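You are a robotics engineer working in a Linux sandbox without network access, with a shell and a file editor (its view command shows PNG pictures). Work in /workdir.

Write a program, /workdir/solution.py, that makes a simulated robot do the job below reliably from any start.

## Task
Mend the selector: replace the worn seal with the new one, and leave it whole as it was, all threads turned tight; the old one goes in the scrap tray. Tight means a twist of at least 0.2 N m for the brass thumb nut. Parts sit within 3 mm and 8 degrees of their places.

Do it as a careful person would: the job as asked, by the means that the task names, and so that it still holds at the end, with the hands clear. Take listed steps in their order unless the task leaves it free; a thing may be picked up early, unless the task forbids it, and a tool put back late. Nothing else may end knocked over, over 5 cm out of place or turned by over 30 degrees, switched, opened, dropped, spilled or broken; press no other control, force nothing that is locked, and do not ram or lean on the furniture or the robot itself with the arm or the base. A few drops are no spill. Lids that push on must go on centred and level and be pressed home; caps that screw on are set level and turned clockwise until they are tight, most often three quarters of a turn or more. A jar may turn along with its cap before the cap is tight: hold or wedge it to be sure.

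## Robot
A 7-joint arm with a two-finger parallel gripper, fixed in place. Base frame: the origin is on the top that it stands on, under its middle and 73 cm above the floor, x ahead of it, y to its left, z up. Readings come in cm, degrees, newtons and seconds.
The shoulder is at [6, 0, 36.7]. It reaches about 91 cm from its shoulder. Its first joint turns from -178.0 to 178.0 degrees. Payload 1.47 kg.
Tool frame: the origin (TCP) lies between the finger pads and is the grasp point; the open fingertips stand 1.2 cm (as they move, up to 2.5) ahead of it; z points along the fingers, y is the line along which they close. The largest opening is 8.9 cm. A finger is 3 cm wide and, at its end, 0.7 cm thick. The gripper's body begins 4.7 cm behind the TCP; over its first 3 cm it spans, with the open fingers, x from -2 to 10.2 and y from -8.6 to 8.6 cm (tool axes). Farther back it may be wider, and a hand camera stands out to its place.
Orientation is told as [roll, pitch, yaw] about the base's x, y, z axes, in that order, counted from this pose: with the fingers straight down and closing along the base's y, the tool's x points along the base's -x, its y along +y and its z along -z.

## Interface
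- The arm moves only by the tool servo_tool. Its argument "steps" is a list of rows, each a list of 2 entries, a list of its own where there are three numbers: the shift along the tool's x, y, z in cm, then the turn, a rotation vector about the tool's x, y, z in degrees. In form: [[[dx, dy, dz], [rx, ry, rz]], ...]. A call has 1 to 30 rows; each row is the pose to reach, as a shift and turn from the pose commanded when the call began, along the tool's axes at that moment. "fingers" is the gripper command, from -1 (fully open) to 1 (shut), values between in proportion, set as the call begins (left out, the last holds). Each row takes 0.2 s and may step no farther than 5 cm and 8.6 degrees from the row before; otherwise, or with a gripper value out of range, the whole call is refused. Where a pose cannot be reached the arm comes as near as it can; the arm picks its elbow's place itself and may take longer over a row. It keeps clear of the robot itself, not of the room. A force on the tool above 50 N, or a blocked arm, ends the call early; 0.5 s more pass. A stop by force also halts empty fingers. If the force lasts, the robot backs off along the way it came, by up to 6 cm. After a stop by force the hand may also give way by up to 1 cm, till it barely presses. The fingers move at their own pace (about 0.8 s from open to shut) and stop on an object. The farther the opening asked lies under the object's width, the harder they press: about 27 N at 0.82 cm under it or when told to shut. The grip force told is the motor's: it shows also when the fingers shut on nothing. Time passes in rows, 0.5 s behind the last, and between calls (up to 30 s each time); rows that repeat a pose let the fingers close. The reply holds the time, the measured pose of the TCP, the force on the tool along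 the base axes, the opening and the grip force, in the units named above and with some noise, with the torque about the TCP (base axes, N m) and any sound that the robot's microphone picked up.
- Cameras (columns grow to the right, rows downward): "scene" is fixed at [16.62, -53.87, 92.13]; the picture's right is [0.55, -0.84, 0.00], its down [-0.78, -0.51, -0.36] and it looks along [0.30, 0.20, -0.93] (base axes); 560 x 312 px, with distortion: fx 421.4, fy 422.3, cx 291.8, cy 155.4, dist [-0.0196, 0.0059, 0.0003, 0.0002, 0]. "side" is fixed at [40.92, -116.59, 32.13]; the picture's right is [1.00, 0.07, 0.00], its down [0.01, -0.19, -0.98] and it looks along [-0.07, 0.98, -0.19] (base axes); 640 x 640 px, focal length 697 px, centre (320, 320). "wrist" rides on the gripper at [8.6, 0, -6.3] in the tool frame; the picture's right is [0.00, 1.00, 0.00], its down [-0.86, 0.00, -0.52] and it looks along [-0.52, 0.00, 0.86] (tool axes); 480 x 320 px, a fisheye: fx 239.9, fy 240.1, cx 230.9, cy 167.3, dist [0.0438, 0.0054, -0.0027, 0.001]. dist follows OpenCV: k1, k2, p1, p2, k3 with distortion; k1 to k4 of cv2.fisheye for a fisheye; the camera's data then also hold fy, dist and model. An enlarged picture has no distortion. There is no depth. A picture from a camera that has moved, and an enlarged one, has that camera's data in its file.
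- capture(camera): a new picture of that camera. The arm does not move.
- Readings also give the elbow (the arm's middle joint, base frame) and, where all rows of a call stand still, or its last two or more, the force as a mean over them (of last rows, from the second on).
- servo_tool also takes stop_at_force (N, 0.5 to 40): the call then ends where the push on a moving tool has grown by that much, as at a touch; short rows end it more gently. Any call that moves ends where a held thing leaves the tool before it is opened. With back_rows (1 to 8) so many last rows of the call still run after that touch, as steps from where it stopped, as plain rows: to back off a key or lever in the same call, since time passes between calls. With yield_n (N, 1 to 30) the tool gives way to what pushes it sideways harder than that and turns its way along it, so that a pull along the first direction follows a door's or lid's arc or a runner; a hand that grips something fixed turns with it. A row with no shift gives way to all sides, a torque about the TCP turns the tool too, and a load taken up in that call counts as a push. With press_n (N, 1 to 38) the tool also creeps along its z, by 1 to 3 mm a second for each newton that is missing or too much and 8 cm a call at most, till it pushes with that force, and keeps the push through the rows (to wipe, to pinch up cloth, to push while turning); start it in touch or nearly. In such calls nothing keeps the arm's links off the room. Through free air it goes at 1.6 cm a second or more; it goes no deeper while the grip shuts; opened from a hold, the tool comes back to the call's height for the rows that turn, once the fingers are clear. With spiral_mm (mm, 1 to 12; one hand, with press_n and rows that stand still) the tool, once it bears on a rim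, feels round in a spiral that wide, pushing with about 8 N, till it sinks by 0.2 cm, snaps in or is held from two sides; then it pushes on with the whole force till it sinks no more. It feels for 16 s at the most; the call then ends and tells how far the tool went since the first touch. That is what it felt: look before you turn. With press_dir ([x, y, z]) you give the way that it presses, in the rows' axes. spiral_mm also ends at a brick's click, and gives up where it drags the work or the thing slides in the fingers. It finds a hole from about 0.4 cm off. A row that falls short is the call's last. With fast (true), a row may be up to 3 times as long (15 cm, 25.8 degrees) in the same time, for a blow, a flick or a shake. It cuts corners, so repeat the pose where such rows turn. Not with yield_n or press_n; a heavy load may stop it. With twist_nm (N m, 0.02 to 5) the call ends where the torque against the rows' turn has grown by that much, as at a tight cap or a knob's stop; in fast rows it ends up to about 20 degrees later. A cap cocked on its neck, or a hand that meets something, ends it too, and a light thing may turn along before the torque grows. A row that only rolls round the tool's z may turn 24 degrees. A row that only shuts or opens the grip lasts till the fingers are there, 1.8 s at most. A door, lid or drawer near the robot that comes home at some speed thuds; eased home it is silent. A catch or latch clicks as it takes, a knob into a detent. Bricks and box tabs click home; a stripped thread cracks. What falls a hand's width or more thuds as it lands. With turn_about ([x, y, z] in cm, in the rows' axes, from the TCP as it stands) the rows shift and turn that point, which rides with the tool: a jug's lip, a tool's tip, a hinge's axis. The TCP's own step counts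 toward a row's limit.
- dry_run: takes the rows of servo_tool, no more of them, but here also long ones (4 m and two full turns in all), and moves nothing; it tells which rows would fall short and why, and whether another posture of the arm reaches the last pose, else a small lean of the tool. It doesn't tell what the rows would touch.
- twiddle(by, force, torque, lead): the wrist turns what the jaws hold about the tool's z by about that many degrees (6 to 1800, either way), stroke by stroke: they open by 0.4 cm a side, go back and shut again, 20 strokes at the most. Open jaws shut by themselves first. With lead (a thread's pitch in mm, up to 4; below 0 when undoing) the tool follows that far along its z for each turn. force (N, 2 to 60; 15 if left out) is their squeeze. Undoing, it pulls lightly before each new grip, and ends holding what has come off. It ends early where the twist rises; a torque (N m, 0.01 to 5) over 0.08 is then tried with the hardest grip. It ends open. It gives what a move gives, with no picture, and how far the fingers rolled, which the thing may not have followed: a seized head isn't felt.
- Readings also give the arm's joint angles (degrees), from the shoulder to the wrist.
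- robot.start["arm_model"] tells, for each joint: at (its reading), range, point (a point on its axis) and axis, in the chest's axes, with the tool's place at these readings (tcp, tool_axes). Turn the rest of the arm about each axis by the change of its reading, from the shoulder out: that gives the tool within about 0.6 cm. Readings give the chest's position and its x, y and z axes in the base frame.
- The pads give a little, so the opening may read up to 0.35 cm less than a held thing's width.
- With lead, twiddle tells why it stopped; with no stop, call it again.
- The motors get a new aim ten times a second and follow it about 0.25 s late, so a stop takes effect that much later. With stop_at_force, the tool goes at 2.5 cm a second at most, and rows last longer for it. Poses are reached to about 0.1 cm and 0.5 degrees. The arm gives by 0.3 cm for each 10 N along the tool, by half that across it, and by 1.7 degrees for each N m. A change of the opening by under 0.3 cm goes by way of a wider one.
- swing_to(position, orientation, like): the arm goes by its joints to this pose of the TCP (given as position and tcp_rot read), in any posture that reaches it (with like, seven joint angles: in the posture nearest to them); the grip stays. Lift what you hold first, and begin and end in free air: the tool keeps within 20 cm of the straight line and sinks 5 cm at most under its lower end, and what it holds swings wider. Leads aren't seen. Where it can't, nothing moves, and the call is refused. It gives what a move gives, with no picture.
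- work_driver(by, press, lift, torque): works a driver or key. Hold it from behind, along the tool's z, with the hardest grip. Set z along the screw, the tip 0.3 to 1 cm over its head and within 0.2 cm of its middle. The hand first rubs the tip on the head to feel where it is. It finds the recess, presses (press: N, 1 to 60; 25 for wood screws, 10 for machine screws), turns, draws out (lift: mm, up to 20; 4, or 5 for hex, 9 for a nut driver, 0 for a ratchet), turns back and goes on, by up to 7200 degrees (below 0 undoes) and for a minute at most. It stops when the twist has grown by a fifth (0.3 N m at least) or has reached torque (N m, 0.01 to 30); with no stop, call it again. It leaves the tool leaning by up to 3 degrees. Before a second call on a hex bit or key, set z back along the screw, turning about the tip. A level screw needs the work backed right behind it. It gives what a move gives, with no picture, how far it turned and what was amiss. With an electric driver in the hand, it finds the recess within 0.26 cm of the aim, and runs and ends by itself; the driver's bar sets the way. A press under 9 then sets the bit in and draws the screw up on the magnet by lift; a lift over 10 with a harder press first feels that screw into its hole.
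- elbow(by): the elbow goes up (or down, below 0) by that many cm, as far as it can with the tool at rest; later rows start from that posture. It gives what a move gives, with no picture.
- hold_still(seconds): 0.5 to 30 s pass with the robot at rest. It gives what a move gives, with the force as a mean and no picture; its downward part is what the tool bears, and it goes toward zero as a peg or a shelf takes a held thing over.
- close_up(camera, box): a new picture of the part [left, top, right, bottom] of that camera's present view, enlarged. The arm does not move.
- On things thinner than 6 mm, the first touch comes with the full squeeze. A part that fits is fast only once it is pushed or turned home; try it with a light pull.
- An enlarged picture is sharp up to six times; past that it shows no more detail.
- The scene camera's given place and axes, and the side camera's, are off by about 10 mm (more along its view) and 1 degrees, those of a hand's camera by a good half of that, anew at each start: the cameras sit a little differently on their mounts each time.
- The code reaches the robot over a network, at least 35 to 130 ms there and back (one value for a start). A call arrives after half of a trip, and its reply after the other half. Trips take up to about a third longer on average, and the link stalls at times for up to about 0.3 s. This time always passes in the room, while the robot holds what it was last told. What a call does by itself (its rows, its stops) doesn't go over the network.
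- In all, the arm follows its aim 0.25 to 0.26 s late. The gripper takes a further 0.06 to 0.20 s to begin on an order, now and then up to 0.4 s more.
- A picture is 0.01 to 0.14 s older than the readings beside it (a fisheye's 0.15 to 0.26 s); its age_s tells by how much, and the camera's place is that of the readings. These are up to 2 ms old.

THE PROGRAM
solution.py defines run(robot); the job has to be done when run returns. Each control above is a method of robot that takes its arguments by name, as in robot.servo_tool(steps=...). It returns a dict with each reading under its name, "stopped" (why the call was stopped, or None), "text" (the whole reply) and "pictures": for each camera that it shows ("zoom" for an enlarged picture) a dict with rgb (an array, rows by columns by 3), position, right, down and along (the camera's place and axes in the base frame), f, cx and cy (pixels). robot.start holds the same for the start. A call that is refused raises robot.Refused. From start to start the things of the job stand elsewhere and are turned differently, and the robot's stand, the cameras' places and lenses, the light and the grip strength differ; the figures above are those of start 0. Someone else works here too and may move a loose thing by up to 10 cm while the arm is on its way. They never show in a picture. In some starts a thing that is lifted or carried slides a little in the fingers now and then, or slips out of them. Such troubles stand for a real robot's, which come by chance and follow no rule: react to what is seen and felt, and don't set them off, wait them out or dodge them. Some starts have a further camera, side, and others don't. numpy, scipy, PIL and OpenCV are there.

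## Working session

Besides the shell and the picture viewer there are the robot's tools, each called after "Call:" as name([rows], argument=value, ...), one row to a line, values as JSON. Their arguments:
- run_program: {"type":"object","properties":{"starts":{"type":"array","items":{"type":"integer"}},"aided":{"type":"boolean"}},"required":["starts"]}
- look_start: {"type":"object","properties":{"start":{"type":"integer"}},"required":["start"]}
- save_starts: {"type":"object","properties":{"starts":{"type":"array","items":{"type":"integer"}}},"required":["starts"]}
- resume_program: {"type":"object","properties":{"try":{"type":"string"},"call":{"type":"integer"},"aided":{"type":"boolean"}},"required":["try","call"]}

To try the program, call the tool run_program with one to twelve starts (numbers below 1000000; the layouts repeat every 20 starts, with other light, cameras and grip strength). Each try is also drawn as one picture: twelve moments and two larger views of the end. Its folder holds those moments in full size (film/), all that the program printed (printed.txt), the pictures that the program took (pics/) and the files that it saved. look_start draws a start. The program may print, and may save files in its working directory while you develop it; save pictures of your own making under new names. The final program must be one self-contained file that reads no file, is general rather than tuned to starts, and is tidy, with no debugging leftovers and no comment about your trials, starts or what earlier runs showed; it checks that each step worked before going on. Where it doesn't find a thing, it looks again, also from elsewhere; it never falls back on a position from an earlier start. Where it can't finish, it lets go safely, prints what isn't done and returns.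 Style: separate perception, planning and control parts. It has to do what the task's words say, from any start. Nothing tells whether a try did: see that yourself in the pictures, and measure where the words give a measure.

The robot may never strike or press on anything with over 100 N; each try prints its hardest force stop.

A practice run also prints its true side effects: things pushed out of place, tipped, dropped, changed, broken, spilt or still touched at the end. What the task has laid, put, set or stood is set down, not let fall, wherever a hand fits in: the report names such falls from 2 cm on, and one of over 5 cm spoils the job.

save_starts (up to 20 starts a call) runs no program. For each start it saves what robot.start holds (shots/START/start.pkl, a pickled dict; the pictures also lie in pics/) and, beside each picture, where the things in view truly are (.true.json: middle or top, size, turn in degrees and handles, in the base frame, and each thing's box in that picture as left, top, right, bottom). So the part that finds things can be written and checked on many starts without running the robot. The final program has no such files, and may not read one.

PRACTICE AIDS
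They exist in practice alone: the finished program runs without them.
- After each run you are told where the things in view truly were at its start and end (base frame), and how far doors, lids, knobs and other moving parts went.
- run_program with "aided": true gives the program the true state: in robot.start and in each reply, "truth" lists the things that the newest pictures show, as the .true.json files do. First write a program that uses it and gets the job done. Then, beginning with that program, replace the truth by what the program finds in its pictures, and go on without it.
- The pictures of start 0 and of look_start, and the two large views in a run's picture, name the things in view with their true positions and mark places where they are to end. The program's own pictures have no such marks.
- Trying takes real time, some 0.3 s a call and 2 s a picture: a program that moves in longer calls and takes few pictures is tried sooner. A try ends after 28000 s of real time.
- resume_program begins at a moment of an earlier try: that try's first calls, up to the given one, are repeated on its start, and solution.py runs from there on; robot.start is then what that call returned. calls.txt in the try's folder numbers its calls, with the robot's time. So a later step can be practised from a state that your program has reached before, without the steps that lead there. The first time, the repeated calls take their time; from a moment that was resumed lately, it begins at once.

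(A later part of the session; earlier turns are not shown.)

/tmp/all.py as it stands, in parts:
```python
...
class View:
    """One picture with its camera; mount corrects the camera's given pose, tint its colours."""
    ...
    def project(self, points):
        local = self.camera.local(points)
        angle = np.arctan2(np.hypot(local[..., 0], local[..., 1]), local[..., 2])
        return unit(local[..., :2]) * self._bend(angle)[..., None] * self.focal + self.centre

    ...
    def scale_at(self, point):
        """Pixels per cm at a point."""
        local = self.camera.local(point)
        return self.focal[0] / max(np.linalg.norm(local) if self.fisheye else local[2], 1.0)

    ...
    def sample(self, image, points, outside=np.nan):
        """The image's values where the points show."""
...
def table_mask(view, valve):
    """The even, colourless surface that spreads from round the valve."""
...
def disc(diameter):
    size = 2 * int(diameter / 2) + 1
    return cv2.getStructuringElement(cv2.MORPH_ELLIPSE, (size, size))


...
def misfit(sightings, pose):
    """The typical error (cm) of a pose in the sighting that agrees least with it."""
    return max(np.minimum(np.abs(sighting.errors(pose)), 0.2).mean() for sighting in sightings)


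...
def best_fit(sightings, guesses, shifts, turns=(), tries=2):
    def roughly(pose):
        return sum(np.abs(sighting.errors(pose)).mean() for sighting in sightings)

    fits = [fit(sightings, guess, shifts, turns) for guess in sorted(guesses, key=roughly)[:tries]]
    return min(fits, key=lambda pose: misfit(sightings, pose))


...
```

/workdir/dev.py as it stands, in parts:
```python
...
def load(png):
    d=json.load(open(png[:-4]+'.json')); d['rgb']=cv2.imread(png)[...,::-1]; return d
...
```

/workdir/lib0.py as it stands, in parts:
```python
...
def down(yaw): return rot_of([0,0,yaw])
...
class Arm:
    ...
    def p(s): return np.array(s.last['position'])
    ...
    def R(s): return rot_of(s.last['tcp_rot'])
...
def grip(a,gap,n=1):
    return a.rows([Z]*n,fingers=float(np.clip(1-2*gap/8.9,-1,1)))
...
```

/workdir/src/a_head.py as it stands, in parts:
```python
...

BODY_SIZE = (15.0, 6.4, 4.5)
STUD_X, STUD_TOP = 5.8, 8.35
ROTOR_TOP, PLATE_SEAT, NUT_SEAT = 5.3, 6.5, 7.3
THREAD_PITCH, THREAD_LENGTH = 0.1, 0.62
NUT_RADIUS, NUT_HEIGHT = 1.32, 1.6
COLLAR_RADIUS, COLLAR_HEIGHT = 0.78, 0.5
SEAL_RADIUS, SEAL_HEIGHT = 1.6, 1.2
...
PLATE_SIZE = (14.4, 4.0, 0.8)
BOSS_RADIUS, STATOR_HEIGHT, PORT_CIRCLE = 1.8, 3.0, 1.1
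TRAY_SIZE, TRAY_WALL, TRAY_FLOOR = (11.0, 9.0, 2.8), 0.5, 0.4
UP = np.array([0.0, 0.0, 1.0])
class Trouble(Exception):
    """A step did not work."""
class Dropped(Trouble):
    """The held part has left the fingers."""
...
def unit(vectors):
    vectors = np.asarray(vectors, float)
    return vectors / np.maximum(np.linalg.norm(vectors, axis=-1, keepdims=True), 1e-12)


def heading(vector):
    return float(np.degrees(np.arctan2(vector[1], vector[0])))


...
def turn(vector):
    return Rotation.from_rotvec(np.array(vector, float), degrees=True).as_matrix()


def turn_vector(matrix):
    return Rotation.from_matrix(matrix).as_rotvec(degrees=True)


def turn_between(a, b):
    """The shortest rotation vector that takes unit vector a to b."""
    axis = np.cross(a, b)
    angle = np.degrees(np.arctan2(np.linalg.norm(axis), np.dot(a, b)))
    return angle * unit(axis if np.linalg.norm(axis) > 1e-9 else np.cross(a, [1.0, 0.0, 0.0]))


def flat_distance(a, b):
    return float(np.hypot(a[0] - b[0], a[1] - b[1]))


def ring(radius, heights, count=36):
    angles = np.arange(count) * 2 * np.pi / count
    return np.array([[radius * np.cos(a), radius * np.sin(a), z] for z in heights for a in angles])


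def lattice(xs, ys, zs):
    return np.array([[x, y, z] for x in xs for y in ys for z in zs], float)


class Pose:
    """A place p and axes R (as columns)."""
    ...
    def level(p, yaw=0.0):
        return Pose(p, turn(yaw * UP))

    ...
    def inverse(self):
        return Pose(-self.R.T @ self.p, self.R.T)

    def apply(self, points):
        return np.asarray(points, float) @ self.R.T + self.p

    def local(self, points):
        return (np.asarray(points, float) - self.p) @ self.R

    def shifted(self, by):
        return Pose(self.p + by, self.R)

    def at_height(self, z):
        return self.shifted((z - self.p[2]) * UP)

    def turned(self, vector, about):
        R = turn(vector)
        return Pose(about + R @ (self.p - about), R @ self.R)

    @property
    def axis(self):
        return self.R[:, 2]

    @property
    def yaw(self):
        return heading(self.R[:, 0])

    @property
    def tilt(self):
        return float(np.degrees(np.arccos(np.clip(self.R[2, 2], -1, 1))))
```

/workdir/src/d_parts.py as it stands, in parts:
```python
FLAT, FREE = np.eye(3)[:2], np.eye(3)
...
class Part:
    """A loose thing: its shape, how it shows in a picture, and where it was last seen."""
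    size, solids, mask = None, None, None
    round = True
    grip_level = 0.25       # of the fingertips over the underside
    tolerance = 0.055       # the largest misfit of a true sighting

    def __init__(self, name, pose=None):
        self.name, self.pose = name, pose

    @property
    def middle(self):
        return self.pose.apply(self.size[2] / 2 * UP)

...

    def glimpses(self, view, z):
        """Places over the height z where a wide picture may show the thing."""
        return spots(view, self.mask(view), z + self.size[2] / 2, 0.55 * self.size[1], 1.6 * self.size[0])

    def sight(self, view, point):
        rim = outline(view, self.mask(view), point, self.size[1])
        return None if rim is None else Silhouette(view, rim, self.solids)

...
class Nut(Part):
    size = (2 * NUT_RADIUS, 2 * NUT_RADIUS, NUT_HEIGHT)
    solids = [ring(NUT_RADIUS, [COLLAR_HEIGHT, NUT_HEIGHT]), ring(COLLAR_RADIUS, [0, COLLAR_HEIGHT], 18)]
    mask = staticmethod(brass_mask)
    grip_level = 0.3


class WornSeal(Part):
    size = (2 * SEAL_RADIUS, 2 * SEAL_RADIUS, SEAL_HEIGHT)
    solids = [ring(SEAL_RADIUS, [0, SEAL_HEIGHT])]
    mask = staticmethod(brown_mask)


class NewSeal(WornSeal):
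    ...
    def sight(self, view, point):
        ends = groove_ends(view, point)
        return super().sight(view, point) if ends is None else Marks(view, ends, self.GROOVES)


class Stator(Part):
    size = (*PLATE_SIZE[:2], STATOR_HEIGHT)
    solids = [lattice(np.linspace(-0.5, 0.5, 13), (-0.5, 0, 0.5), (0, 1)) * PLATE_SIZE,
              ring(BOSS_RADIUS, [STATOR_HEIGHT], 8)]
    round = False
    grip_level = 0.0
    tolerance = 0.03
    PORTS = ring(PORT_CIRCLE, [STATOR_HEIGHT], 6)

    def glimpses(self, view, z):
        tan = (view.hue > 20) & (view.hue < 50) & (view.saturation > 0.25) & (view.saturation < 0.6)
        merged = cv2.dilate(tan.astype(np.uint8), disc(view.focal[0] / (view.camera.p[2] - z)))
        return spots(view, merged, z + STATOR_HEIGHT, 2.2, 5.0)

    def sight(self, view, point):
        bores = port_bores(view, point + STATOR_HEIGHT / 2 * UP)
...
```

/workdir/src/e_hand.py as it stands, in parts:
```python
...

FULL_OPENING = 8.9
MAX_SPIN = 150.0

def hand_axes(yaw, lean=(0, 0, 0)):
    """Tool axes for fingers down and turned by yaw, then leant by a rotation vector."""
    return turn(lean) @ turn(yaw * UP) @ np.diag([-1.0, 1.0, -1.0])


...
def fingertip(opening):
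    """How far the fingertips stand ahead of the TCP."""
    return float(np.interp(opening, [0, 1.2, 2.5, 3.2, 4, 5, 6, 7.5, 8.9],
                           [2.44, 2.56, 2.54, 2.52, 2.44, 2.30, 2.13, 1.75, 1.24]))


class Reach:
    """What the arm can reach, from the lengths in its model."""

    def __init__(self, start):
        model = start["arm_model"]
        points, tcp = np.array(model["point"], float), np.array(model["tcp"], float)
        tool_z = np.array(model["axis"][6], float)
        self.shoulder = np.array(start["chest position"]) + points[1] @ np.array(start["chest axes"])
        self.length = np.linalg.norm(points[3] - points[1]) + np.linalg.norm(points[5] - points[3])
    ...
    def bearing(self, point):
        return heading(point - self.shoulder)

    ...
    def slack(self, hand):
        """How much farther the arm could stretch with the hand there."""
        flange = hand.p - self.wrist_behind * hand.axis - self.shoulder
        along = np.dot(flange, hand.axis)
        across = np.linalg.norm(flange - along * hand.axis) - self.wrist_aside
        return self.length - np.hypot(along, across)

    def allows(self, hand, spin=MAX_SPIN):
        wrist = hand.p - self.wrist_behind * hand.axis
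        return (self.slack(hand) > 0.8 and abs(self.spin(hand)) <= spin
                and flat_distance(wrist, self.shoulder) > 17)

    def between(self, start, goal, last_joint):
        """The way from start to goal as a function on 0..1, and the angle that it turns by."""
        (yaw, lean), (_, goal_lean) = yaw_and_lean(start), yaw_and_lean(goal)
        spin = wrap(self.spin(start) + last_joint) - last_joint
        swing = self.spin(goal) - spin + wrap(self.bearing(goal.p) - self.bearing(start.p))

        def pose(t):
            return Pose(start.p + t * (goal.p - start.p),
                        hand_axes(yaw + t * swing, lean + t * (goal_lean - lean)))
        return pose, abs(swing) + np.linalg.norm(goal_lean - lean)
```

```bash
cd /workdir && python3 - <<'E'
s=open('src/d_parts.py').read()
s=s.replace('''    round = True
    grip_level = 0.25       # of the fingertips over the underside
''','''    waist = None            # diameter, lower and upper end of the round that the fingers hold
    ledge = 0.0             # height of what juts out under the waist
''')
s=s.replace("    grip_level = 0.3\n","    waist = (2 * NUT_RADIUS, COLLAR_HEIGHT, NUT_HEIGHT)\n")
s=s.replace("    mask = staticmethod(brown_mask)\n","    mask = staticmethod(brown_mask)\n    waist = (2 * SEAL_RADIUS, 0.0, SEAL_HEIGHT)\n")
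s=s.replace("    round = False\n    grip_level = 0.0\n","    waist = (2 * BOSS_RADIUS, PLATE_SIZE[2], BOSS_TOP)\n    ledge = PLATE_SIZE[2]\n")
a=s.index("    round = False\n    tolerance = 0.15")
s=s[:a]+'''    tolerance = 0.13

    def locate_in(self, view, place):
        """The tray's pose from one picture of a place on the table, or None."""
        seen = self.sight(view, place)
        if seen is None:
            return None
        guesses = [Pose.level(place * [1, 1, 0], yaw) for yaw in range(0, 180, 15)]
        pose = best_fit([seen], guesses, FLAT, UP, tries=5)
        return pose if misfit([seen], pose) < self.tolerance else None


'''
open('src/d_parts.py','w').write(s)
s=open('src/a_head.py').read()
s=s.replace("BOSS_RADIUS, STATOR_HEIGHT, PORT_CIRCLE = 1.8, 3.0, 1.1","BOSS_RADIUS, BOSS_TOP, STATOR_HEIGHT, PORT_CIRCLE = 1.8, 2.4, 3.0, 1.1")
s=s.replace("BODY_SIZE = (15.0, 6.4, 4.5)\nSTUD_X, STUD_TOP = 5.8, 8.35\nROTOR_TOP, PLATE_SEAT, NUT_SEAT = 5.3, 6.5, 7.3","BODY_SIZE, FOOT_SIZE = (15.0, 6.4, 4.5), (20.4, 2.4, 0.6)\nSTUD_X, STUD_TOP, POST_WIDTH = 5.8, 8.35, 1.4\nROTOR_WIDTH, ROTOR_TOP, KEY_TOP = 4.0, 5.3, 6.1\nPLATE_SEAT, NUT_SEAT = 6.5, 7.3")
open('src/a_head.py','w').write(s)
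s=open('src/e_hand.py').read()
s=s.replace('''class Reach:''','''def hand_points(opening):
    """Points on the outside of the fingers, the gripper, its camera and the wrist, in the tool frame."""
    tip, across = fingertip(opening), np.linspace(-HALF_FINGER, HALF_FINGER, 5)

    def sides(*outward):
        return [side * (opening / 2 + y) for y in outward for side in (-1, 1)]

    return np.vstack([
        lattice(across, sides(0, 0.7), [tip]),
        lattice(across, sides(0, 1.4), [tip - 1, tip - 2.5, tip - 4]),
        lattice((-1, 1), sides(2.0), [-2.5]),
        lattice((-1, 1), sides(3.2), [-5]),
        lattice((-1, 1), sides(4.4), [-7.5]),
        lattice((-2, 0, 2), range(-4, 5, 2), [-4.7]),
        lattice((-3.7, 3.7), range(-5, 6, 2), [-7.5]),
        lattice((4, 5.5, 7, 8.5, 10, 11.5), np.linspace(-3, 3, 5), [-5.5]),
        lattice((-6, -4.8), np.linspace(-3, 3, 5), [-7.5, -11.5]),
        ring(6.0, [-12, -18, -24], 12)])


class Reach:''').replace("FULL_OPENING = 8.9\n","FULL_OPENING, HALF_FINGER = 8.9, 1.5\nTIP_CLEARANCE = 0.25\nJAW_PLAY = 1.3\n")
s=s.replace("def between(self, start, goal, last_joint):","def between(self, start, goal, last_joint=0.0):")
open('src/e_hand.py','w').write(s)
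E
cat > src/f_plan.py <<'E'
def box_distance(points, pose, size):
    """Signed distances of points from a box that stands on the origin of pose."""
    half = np.array(size) / 2
    beyond = np.abs(pose.local(points) - half[2] * UP) - half
    return np.linalg.norm(np.maximum(beyond, 0), axis=-1) + np.minimum(beyond.max(axis=-1), 0)


class World:
    """The valve, the loose things and a map of the table; whatever else is there counts as tall."""
    CELL, EXTENT = 0.5, 50.0
    UNKNOWN_SLOPE, UNKNOWN_HEIGHT = 2.5, 28.0
    ROBOT_STAND = (34.0, 34.0, 12.0)

    def __init__(self, valve, things, views):
        self.valve, self.things = valve, things
        self.studs = [valve.apply([x, 0, 0]) for x in (-STUD_X, STUD_X)]
        steps = np.arange(-self.EXTENT, self.EXTENT + self.CELL / 2, self.CELL)
        cells = valve.apply(lattice(steps, steps, [0])).reshape(len(steps), len(steps), 3)
        bare = np.any([view.sample(table_mask(view, valve), cells, 0) for view in views], axis=0)
        known = np.min([box_distance(cells, *box) for box in self.boxes()], axis=0) < 1.0
        unknown = ndimage.binary_opening(~(bare | known), disc(6 / self.CELL), border_value=1)
        depth = ndimage.distance_transform_edt
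        self.bare_map = depth(ndimage.binary_closing(bare)) * self.CELL
        self.room_map = (depth(~unknown) - depth(unknown)) * self.CELL

    def _look_up(self, grid, points):
        cells = np.rint((self.valve.local(points)[..., :2] + self.EXTENT) / self.CELL).astype(int)
        cells = np.clip(cells, 0, len(grid) - 1)
        return grid[cells[..., 0], cells[..., 1]]

    def bare(self, points):
        """How far the table was seen bare round the points."""
        return self._look_up(self.bare_map, points)

    def room(self, points):
        """How far the points are, in plan, from the table's edge and from unknown things."""
        return self._look_up(self.room_map, points)

    def boxes(self, without=None):
        """Poses and sizes of boxes that hold the known things."""
        boxes = [(Pose(), self.ROBOT_STAND), (self.valve, BODY_SIZE), (self.valve, FOOT_SIZE),
                 (self.valve, (ROTOR_WIDTH, ROTOR_WIDTH, ROTOR_TOP))]
        boxes += [(Pose(stud, self.valve.R), (POST_WIDTH, POST_WIDTH, STUD_TOP)) for stud in self.studs]
        for thing in self.things:
            if thing is not without and thing.pose is not None:
                boxes += [(thing.pose @ Pose(place), size) for place, size in thing.boxes]
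        return boxes

    def ground(self, point, without=None):
        """Height of the highest broad surface under a point."""
        tops = [pose.p[2] + size[2] for pose, size in self.boxes(without)
                if min(size[:2]) > 2.5 and box_distance(pose.at_height(point[2]).local(point), Pose(), size) < 0.01]
        return max([top for top in tops if top < point[2]], default=0.0)

    def clearances(self, points, without=None):
        """The least distance of the points from the known things, and from the unknown ones."""
        known = min(box_distance(points, *box).min() for box in self.boxes(without))
        z = points[..., 2]
        unknown = np.maximum(self.room(points) + z / self.UNKNOWN_SLOPE, z - self.UNKNOWN_HEIGHT).min()
        return known, unknown


@dataclass
class Grip:
    """A held part, and its pose in the tool frame."""
    part: Part
    pose: Pose

    @property
    def slant(self):
        """The angle between the part's axis and the fingers."""
        return 180 - self.pose.tilt

    @property
    def overlap(self):
        """How much of the part's waist lies between the fingers."""
        width, _, top = self.part.waist
        return fingertip(width) - self.pose.apply(top * UP)[2]

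    @property
    def points(self):
        return self.pose.apply(self.part.points)

    def hand_for(self, pose):
        return pose @ self.pose.inverse()


class Planner:
    """Chooses poses of the hand that the arm reaches and that keep clear of everything."""
    CRUISE = 3.8

    def __init__(self, reach, world):
        self.reach, self.world = reach, world

    def _best(self, options, opening, part, what):
        """Of (cost, poses of the hand) the poses with the least cost and the most room."""
        body = hand_points(opening)
        best, least = None, np.inf
        for cost, hands in sorted(options, key=lambda option: option[0]):
            if cost >= least:
                break
            if not all(self.reach.allows(hand) and self.reach.allows(hand.shifted(6 * UP)) for hand in hands):
                continue
            points = np.array([hand.apply(body) for hand in hands])
            if points[:, body[:, 2] < -2, 2].min() < 1.2:
                continue
            known, unknown = self.world.clearances(points, part)
            cost += 4 * max(1.0 - known, 0) + 1.5 * max(1.5 - unknown, 0)
            if known > 0.1 and unknown > -2 and cost < least:
                best, least = hands, cost
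        if best is None:
            raise Trouble(f"there is no room to {what}")
        return best

    def _effort(self, hand, now):
        """A small cost for turning the wrist, and for ending near its limits."""
        spin = self.reach.spin(hand)
        return abs(spin - self.reach.spin(now)) / 900 + abs(spin) / 600

    def lookouts(self, point, spin, opening, part):
        """Two poses, with about this spin, from which the camera sees a point from above and aslant."""
        options = []
        for trial, outward, distance in product(range(-135, 136, 15), (0, 20, 35), (9, 12, 16, 22)):
            hand = self.reach.hand(point, trial, outward)
            options.append((abs(trial - spin) / 60 + outward / 15 + distance / 6,
                            [hand @ Pose([x, 0, -distance]) for x in (-7, 1)]))
        return self._best(options, opening, part, f"look at the {part.name}")

    def grasp(self, part, now):
        """The hand round the part's waist, as nearly along the part's axis as there is room for."""
        width, low, high = part.waist
        middle = part.pose.apply((low + high) / 2 * UP)
        floor = part.pose.apply(part.points)[:, 2].min()
        if part.ledge:
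            floor = part.pose.apply(part.ledge * UP)[2]
        room = middle[2] - floor - TIP_CLEARANCE
        if 12 < part.pose.tilt < 168:
            yaws = heading(part.pose.axis) + np.array([0, 180])
        else:
            yaws = self.reach.bearing(middle) + np.arange(0, 360, 10)
        leans = {0, 10, 20, 30, 40, 50, min(round(part.pose.tilt), 55)}
        options = []
        for yaw, lean, side in product(yaws, leans, (-1, 1)):
            sin, cos = np.sin(np.radians(lean)), np.cos(np.radians(lean))
            depth, aside = min(room, 1.0), 0.0
            if lean and not part.ledge:
                # One corner of a leaning finger comes lowest: hold the part near that corner.
                depth = min(0.55, room / (sin + cos))
                aside = max(HALF_FINGER - (room - depth * cos) / sin, 0.0)
            axes = hand_axes(yaw) @ turn([0, side * lean, 0])
            hand = Pose(middle, axes) @ Pose([side * aside, 0, depth - fingertip(width)])
            slant = np.linalg.norm(turn_between(-hand.axis, part.pose.axis))
            options.append((slant / 8 + self._effort(hand, now), [hand]))
        return self._best(options, width + JAW_PLAY, part, f"grasp the {part.name}")[0]

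    def _resting(self, grip, place, axes):
        """The hand with these axes whose part is over a place, and part or fingers just touch down."""
        hand = Pose(place, axes)
        hand = hand.shifted(place - (hand @ grip.pose).apply(grip.part.size[2] / 2 * UP))
        tips = lattice((-HALF_FINGER, HALF_FINGER), [0], [fingertip(grip.part.waist[0])])
        return hand.shifted((place[2] - hand.apply(np.vstack([grip.points, tips]))[:, 2].min()) * UP)

    def _stances(self, grip, step):
        """Costs and axes of the hand that stand the part upright, nearly so, or else on its edge."""
        for yaw in np.arange(0, 360, step) + self.world.valve.yaw:
            axes = hand_axes(yaw)
            righting = turn_between(axes @ grip.pose.axis, UP)
            for tilt in (0, 15, 25, 90):
                if tilt == 0 or grip.slant > tilt + 10:
                    yield tilt / 8, turn(righting - tilt * unit(righting)) @ axes

    def parking(self, grip, now):
        """The hand that sets the held part down on bare table nearby, well away from the rest."""
        world, part = self.world, grip.part
        places = world.valve.apply(lattice(range(-28, 15, 2), range(-20, 21, 2), [0]))
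        places = places[(world.bare(places) > 2.5) & (world.room(places) > 5)]
        options = []
        for cost, axes in self._stances(grip, 30):
            hand = self._resting(grip, np.zeros(3), axes)
            feet = places[:, None] + hand.apply(grip.points) * [1, 1, 0]
            apart = np.min([box_distance(feet, pose.at_height(0), size).min(axis=1)
                            for pose, size in world.boxes(part)], axis=0)
            bare, room = world.bare(feet).min(axis=1), world.room(feet).min(axis=1)
            costs = cost + 0.8 * np.maximum(4.5 - apart, 0) + 0.25 * np.maximum(12 - room, 0)
            for index in np.flatnonzero((apart > 1.5) & (bare > 0.5)):
                there = hand.shifted(places[index])
                options.append((costs[index] + flat_distance(there.p, now.p) / 12 + self._effort(there, now)
                                + 0.3 * max(6 - self.reach.slack(there), 0), [there]))
        return self._best(options, part.waist[0] + JAW_PLAY, part, f"set the {part.name} down")[0]

    def scrapping(self, grip, tray, now):
        """The hand that lays the held part on the tray's floor, leaning out no more than it must."""
        options = []
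        for place in tray.pose.apply(lattice((-2, -1, 0, 1, 2), (-1, 0, 1), [TRAY_FLOOR])):
            for spin, outward in product(range(-135, 136, 15), range(0, 51, 10)):
                hand = self._resting(grip, place, self.reach.hand(place, spin, outward).R).shifted(0.2 * UP)
                sideways = abs(hand.R[2, 1])
                if sideways < 0.2:
                    options.append((outward / 15 + 5 * sideways + flat_distance(place, tray.pose.p) / 3
                                    + self._effort(hand, now), [hand]))
        return self._best(options, grip.part.waist[0] + JAW_PLAY, grip.part, "reach into the tray")[0]

    def seating(self, grip, seats, now):
        """The hand that holds the part in the handiest of these equivalent poses."""
        hands = [hand for hand in map(grip.hand_for, seats) if self.reach.allows(hand)]
        return min(hands, key=lambda hand: self._effort(hand, now), default=None)

    def route(self, start, goal, opening, grip):
        """Waypoints up from start, across as low as is safe, and down to goal."""
        body = hand_points(opening) if grip is None else np.vstack([hand_points(opening), grip.points])
        for height in np.arange(min(start.p[2], goal.p[2]), 40, 1.0):
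            up, over = (pose.at_height(max(pose.p[2], height)) for pose in (start, goal))
            way, angle = self.reach.between(up, over)
            count = int(flat_distance(up.p, over.p) + angle / 6) + 2
            points = np.vstack([way(t).apply(body) for t in np.linspace(0, 1, count)])
            known, unknown = self.world.clearances(points, grip and grip.part)
            if points[:, 2].min() > self.CRUISE and known > 1.0 and unknown > 0.5:
                break
        return [up, over, goal]


E
python3 - <<'E'
s=open('/workdir/src/d_parts.py').read()
s=s.replace('''    def glimpses(self, view, z):
        """Places over''','''    @property
    def boxes(self):
        """Places and sizes of boxes that hold the thing."""
        return [((0, 0, 0), self.size)]

    def glimpses(self, view, z):
        """Places over''')
s=s.replace("    PORTS = ring(","    boxes = [((0, 0, 0), PLATE_SIZE), ((0, 0, 0), (2 * BOSS_RADIUS, 2 * BOSS_RADIUS, STATOR_HEIGHT))]\n    PORTS = ring(")
s=s.replace('''    tolerance = 0.13
''','''    tolerance = 0.13

    @property
    def boxes(self):
        length, width, height = TRAY_SIZE
        ends = [((x * (length - TRAY_WALL), 0, 0), (TRAY_WALL, width, height)) for x in (-0.5, 0.5)]
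        sides = [((0, y * (width - TRAY_WALL), 0), (length, TRAY_WALL, height)) for y in (-0.5, 0.5)]
        return [((0, 0, 0), (length, width, TRAY_FLOOR))] + ends + sides

    def holds(self, part):
        return bool(np.all(np.abs(self.pose.local(part.middle)) < np.array(TRAY_SIZE) * [0.45, 0.45, 0.85]))
''')
open('/workdir/src/d_parts.py','w').write(s)
E
cat > src/g_control.py <<'E'
# ============================================================================
# Control
# ============================================================================

class Arm:
    """Moves the hand in the base frame and notices when a held part is gone."""

    def __init__(self, robot, reach):
        self.robot, self.reach = robot, reach
        self.reply = robot.start
        self.aim = self.hand
        self.grip = None
        self.at_rest = True

    @property
    def hand(self):
        rotation = Rotation.from_euler("xyz", self.reply["tcp_rot"], degrees=True)
        return Pose(self.reply["position"], rotation.as_matrix() @ hand_axes(0))

    @property
    def opening(self):
        return self.reply["finger_gap"]

    @property
    def force(self):
        return np.array(self.reply.get("mean force", self.reply["wrist_force"]), float)

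    def _check_grip(self):
        if self.grip and self.opening < self.grip.part.waist[0] - 0.6:
            self.lose_grip()

    def lose_grip(self):
        part = self.grip.part
        part.pose, self.grip = self.hand @ self.grip.pose, None
        raise Dropped(f"the {part.name} slipped out of the fingers")

    def _servo(self, rows, **options):
        """Runs rows; tells whether all of them were reached."""
        self.reply = self.robot.servo_tool(steps=np.asarray(rows, float).tolist(), **options)
        self.at_rest = False
        whole = not self.reply["stopped"] and "out of reach" not in self.reply["text"]
        if whole and "press_n" not in options:
            self.aim = self.aim @ Pose(rows[-1][0], turn(rows[-1][1]))
        else:
            self.aim = self.hand
        self._check_grip()
        return whole

    def follow(self, poses, **options):
        """Goes through poses that are a row apart; tells whether it got to the last."""
        poses = list(poses)
        while poses:
            rows = []
            while poses and len(rows) < 30 and (not rows or np.linalg.norm(rows[-1][1]) < 165):
                step = self.aim.inverse() @ poses.pop(0)
                rows.append([step.p, turn_vector(step.R)])
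            if not self._servo(rows, **options):
                return False
        return True

    def _line(self, start, goal, step, eased=False):
        way, angle = self.reach.between(start, goal, self.reply["joint angles"][6] if start is self.aim else 0)
        rows = max(np.linalg.norm(goal.p - start.p) / step, angle / 8)
        speeds = np.ones(int(rows) + 1)
        if eased and rows > 0.3:
            speeds = np.convolve(speeds, np.ones(3))
        return [way(t) for t in np.cumsum(speeds) / speeds.sum()]

    def move(self, *waypoints):
        """Goes through free air, gently if it carries something."""
        legs = zip([self.aim, *waypoints], waypoints)
        step = 1.6 if self.grip else 3.0
        if not self.follow(pose for start, goal in legs for pose in self._line(start, goal, step, eased=True)):
            raise Trouble(f"a move fell short ({self.reply['stopped'] or 'out of reach'})")

    def settle(self, seconds=1.0):
        """Comes to rest in free air."""
        self.reply = self.robot.hold_still(seconds=seconds)
        self.at_rest = True
        # Rows count from the commanded pose, which is not told: keep its estimate near the readings.
        error = self.aim.inverse() @ self.hand
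        self.aim = self.aim @ Pose(0.6 * error.p, turn(0.6 * turn_vector(error.R)))
        self._check_grip()

    def feel(self, goal, force=3.0, step=0.15):
        """Goes straight toward goal till it meets this force; tells whether it did."""
        return not self.follow(self._line(self.aim, goal, step), stop_at_force=force)

    def wait(self, rows=3, **options):
        return self._servo(np.zeros((rows, 2, 3)), **options)

    def open(self, opening=FULL_OPENING):
        if self.grip:
            self.grip.part.pose, self.grip = self.hand @ self.grip.pose, None
        if abs(self.opening - opening) > 0.3:
            self.wait(1, fingers=float(np.clip(1 - 2 * opening / FULL_OPENING, -1, 1)))

    def shut_on(self, part):
        """Shuts the fingers; tells whether they stopped at the part's width."""
        self.wait(1, fingers=1.0)
        return -0.45 < self.opening - part.waist[0] < 0.25

    def screw(self, angle, pitch=THREAD_PITCH, step=23.0, **options):
        """Rolls clockwise by angle along a thread; tells whether it got all the way."""
        count = int(abs(angle) / step) + 1
        rows = [[[0, 0, pitch * a / 360], [0, 0, a]] for a in np.linspace(0, angle, count + 1)[1:]]
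        return self._servo(rows, **options)

    def tug(self):
        """Pulls lightly upward and goes back; tells whether what the fingers hold is fast."""
        home, fast = self.aim, False
        for lift in (0.2, 0.4):
            if not fast:
                self.follow([home.shifted(lift * UP)] * 4)
                fast = self.force[2] < -2.8
        self.follow([home])
        return fast

    def twist(self, torque):
        """Turns the thing between the fingers clockwise; tells whether the torque was reached."""
        self.reply = self.robot.twiddle(by=170, force=60, torque=torque, lead=10 * THREAD_PITCH)
        self.aim, self.at_rest = self.hand, False
        return "rose to the torque" in (self.reply["stopped"] or "")


class Eyes:
    """Takes pictures; the wrist camera's come with corrected pose and colours."""

    def __init__(self, robot, arm):
        self.robot, self.arm = robot, arm
        self.finder = View(robot.start["pictures"]["wrist"])
        self.on_hand = arm.hand.inverse() @ self.finder.given
        self.mount, self.tint = Pose(), 1.0

    def corrected(self, picture):
        return View(picture, self.mount, self.tint)

    def fixed(self):
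        """Pictures of the cameras that stand in the room."""
        for camera in self.robot.start["pictures"]:
            if camera != "wrist":
                yield View(self.robot.capture(camera=camera)["pictures"][camera])

    def wide(self):
        if not self.arm.at_rest:
            self.arm.settle()
        return self.corrected(self.robot.capture(camera="wrist")["pictures"]["wrist"])

    def close(self, point, radius):
        """An enlarged wrist picture of what lies within radius of a point."""
        if not self.arm.at_rest:
            self.arm.settle()
        finder = self.finder
        finder.camera = self.arm.hand @ self.on_hand @ self.mount
        half = np.clip(radius * finder.scale_at(point), 40, 155)
        middle = np.clip(finder.project(point), half, finder.size - half)
        box = [int(edge) for edge in (*(middle - half), *(middle + half))]
        return self.corrected(self.robot.close_up(camera="wrist", box=box)["pictures"]["zoom"])


E
grep -n "press_n\|def \|twist" lib0.py | head -40; python3 - <<'E'
import pickle
d=pickle.load(open('/workdir/shots/0/start.pkl','rb')); print(d['arm_model']['range'], list(d['pictures']), list(d))
E
```

```text
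5:def rot_of(rpy): return Rot.from_euler('xyz',rpy,degrees=True).as_matrix()@R0
6:def down(yaw): return rot_of([0,0,yaw])
9:    def __init__(s,robot):
12:    def p(s): return np.array(s.last['position'])
14:    def R(s): return rot_of(s.last['tcp_rot'])
16:    def j7(s): return s.last['joint angles'][-1]
17:    def call(s,name,**k):
22:    def rows(s,rows,**k):
24:        if r['stopped'] or 'stopped in' in r['text'] or 'out of reach' in r['text'] or 'press_n' in k or 'yield_n' in k:
29:    def move(s,p=None,R=None,step=4,rstep=8,hold=0,**k):
37:    def roll(s,deg,dz=0,rstep=23,hold=0,**k):
41:    def err(s): return np.r_[s.p-s.cp, Rot.from_matrix(s.R@s.cR.T).as_rotvec(degrees=True)]
42:    def settle(s,p,R,n=3):
50:def thing(r,name): return [t for t in r['truth'] if t['name']==name]
51:def show(tag,r):
54:def grip(a,gap,n=1):
56:def tr(a,names):
59:def proj(pic,P):
66:def zoom(a,cam,P,rad):
[[-175.0, 175.0], [-116.0, 118.0], [-175.0, 175.0], [-3.0, 181.0], [-175.0, 175.0], [-95.0, 178.0], [-175.0, 175.0]] ['scene', 'wrist', 'side'] ['stopped', 'text', 'time', 'position', 'tcp_rot', 'wrist_force', 'moment', 'finger_gap', 'gripper_force', 'joint angles', 'elbow', 'chest position', 'chest axes', 'pictures', 'arm_model']
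```

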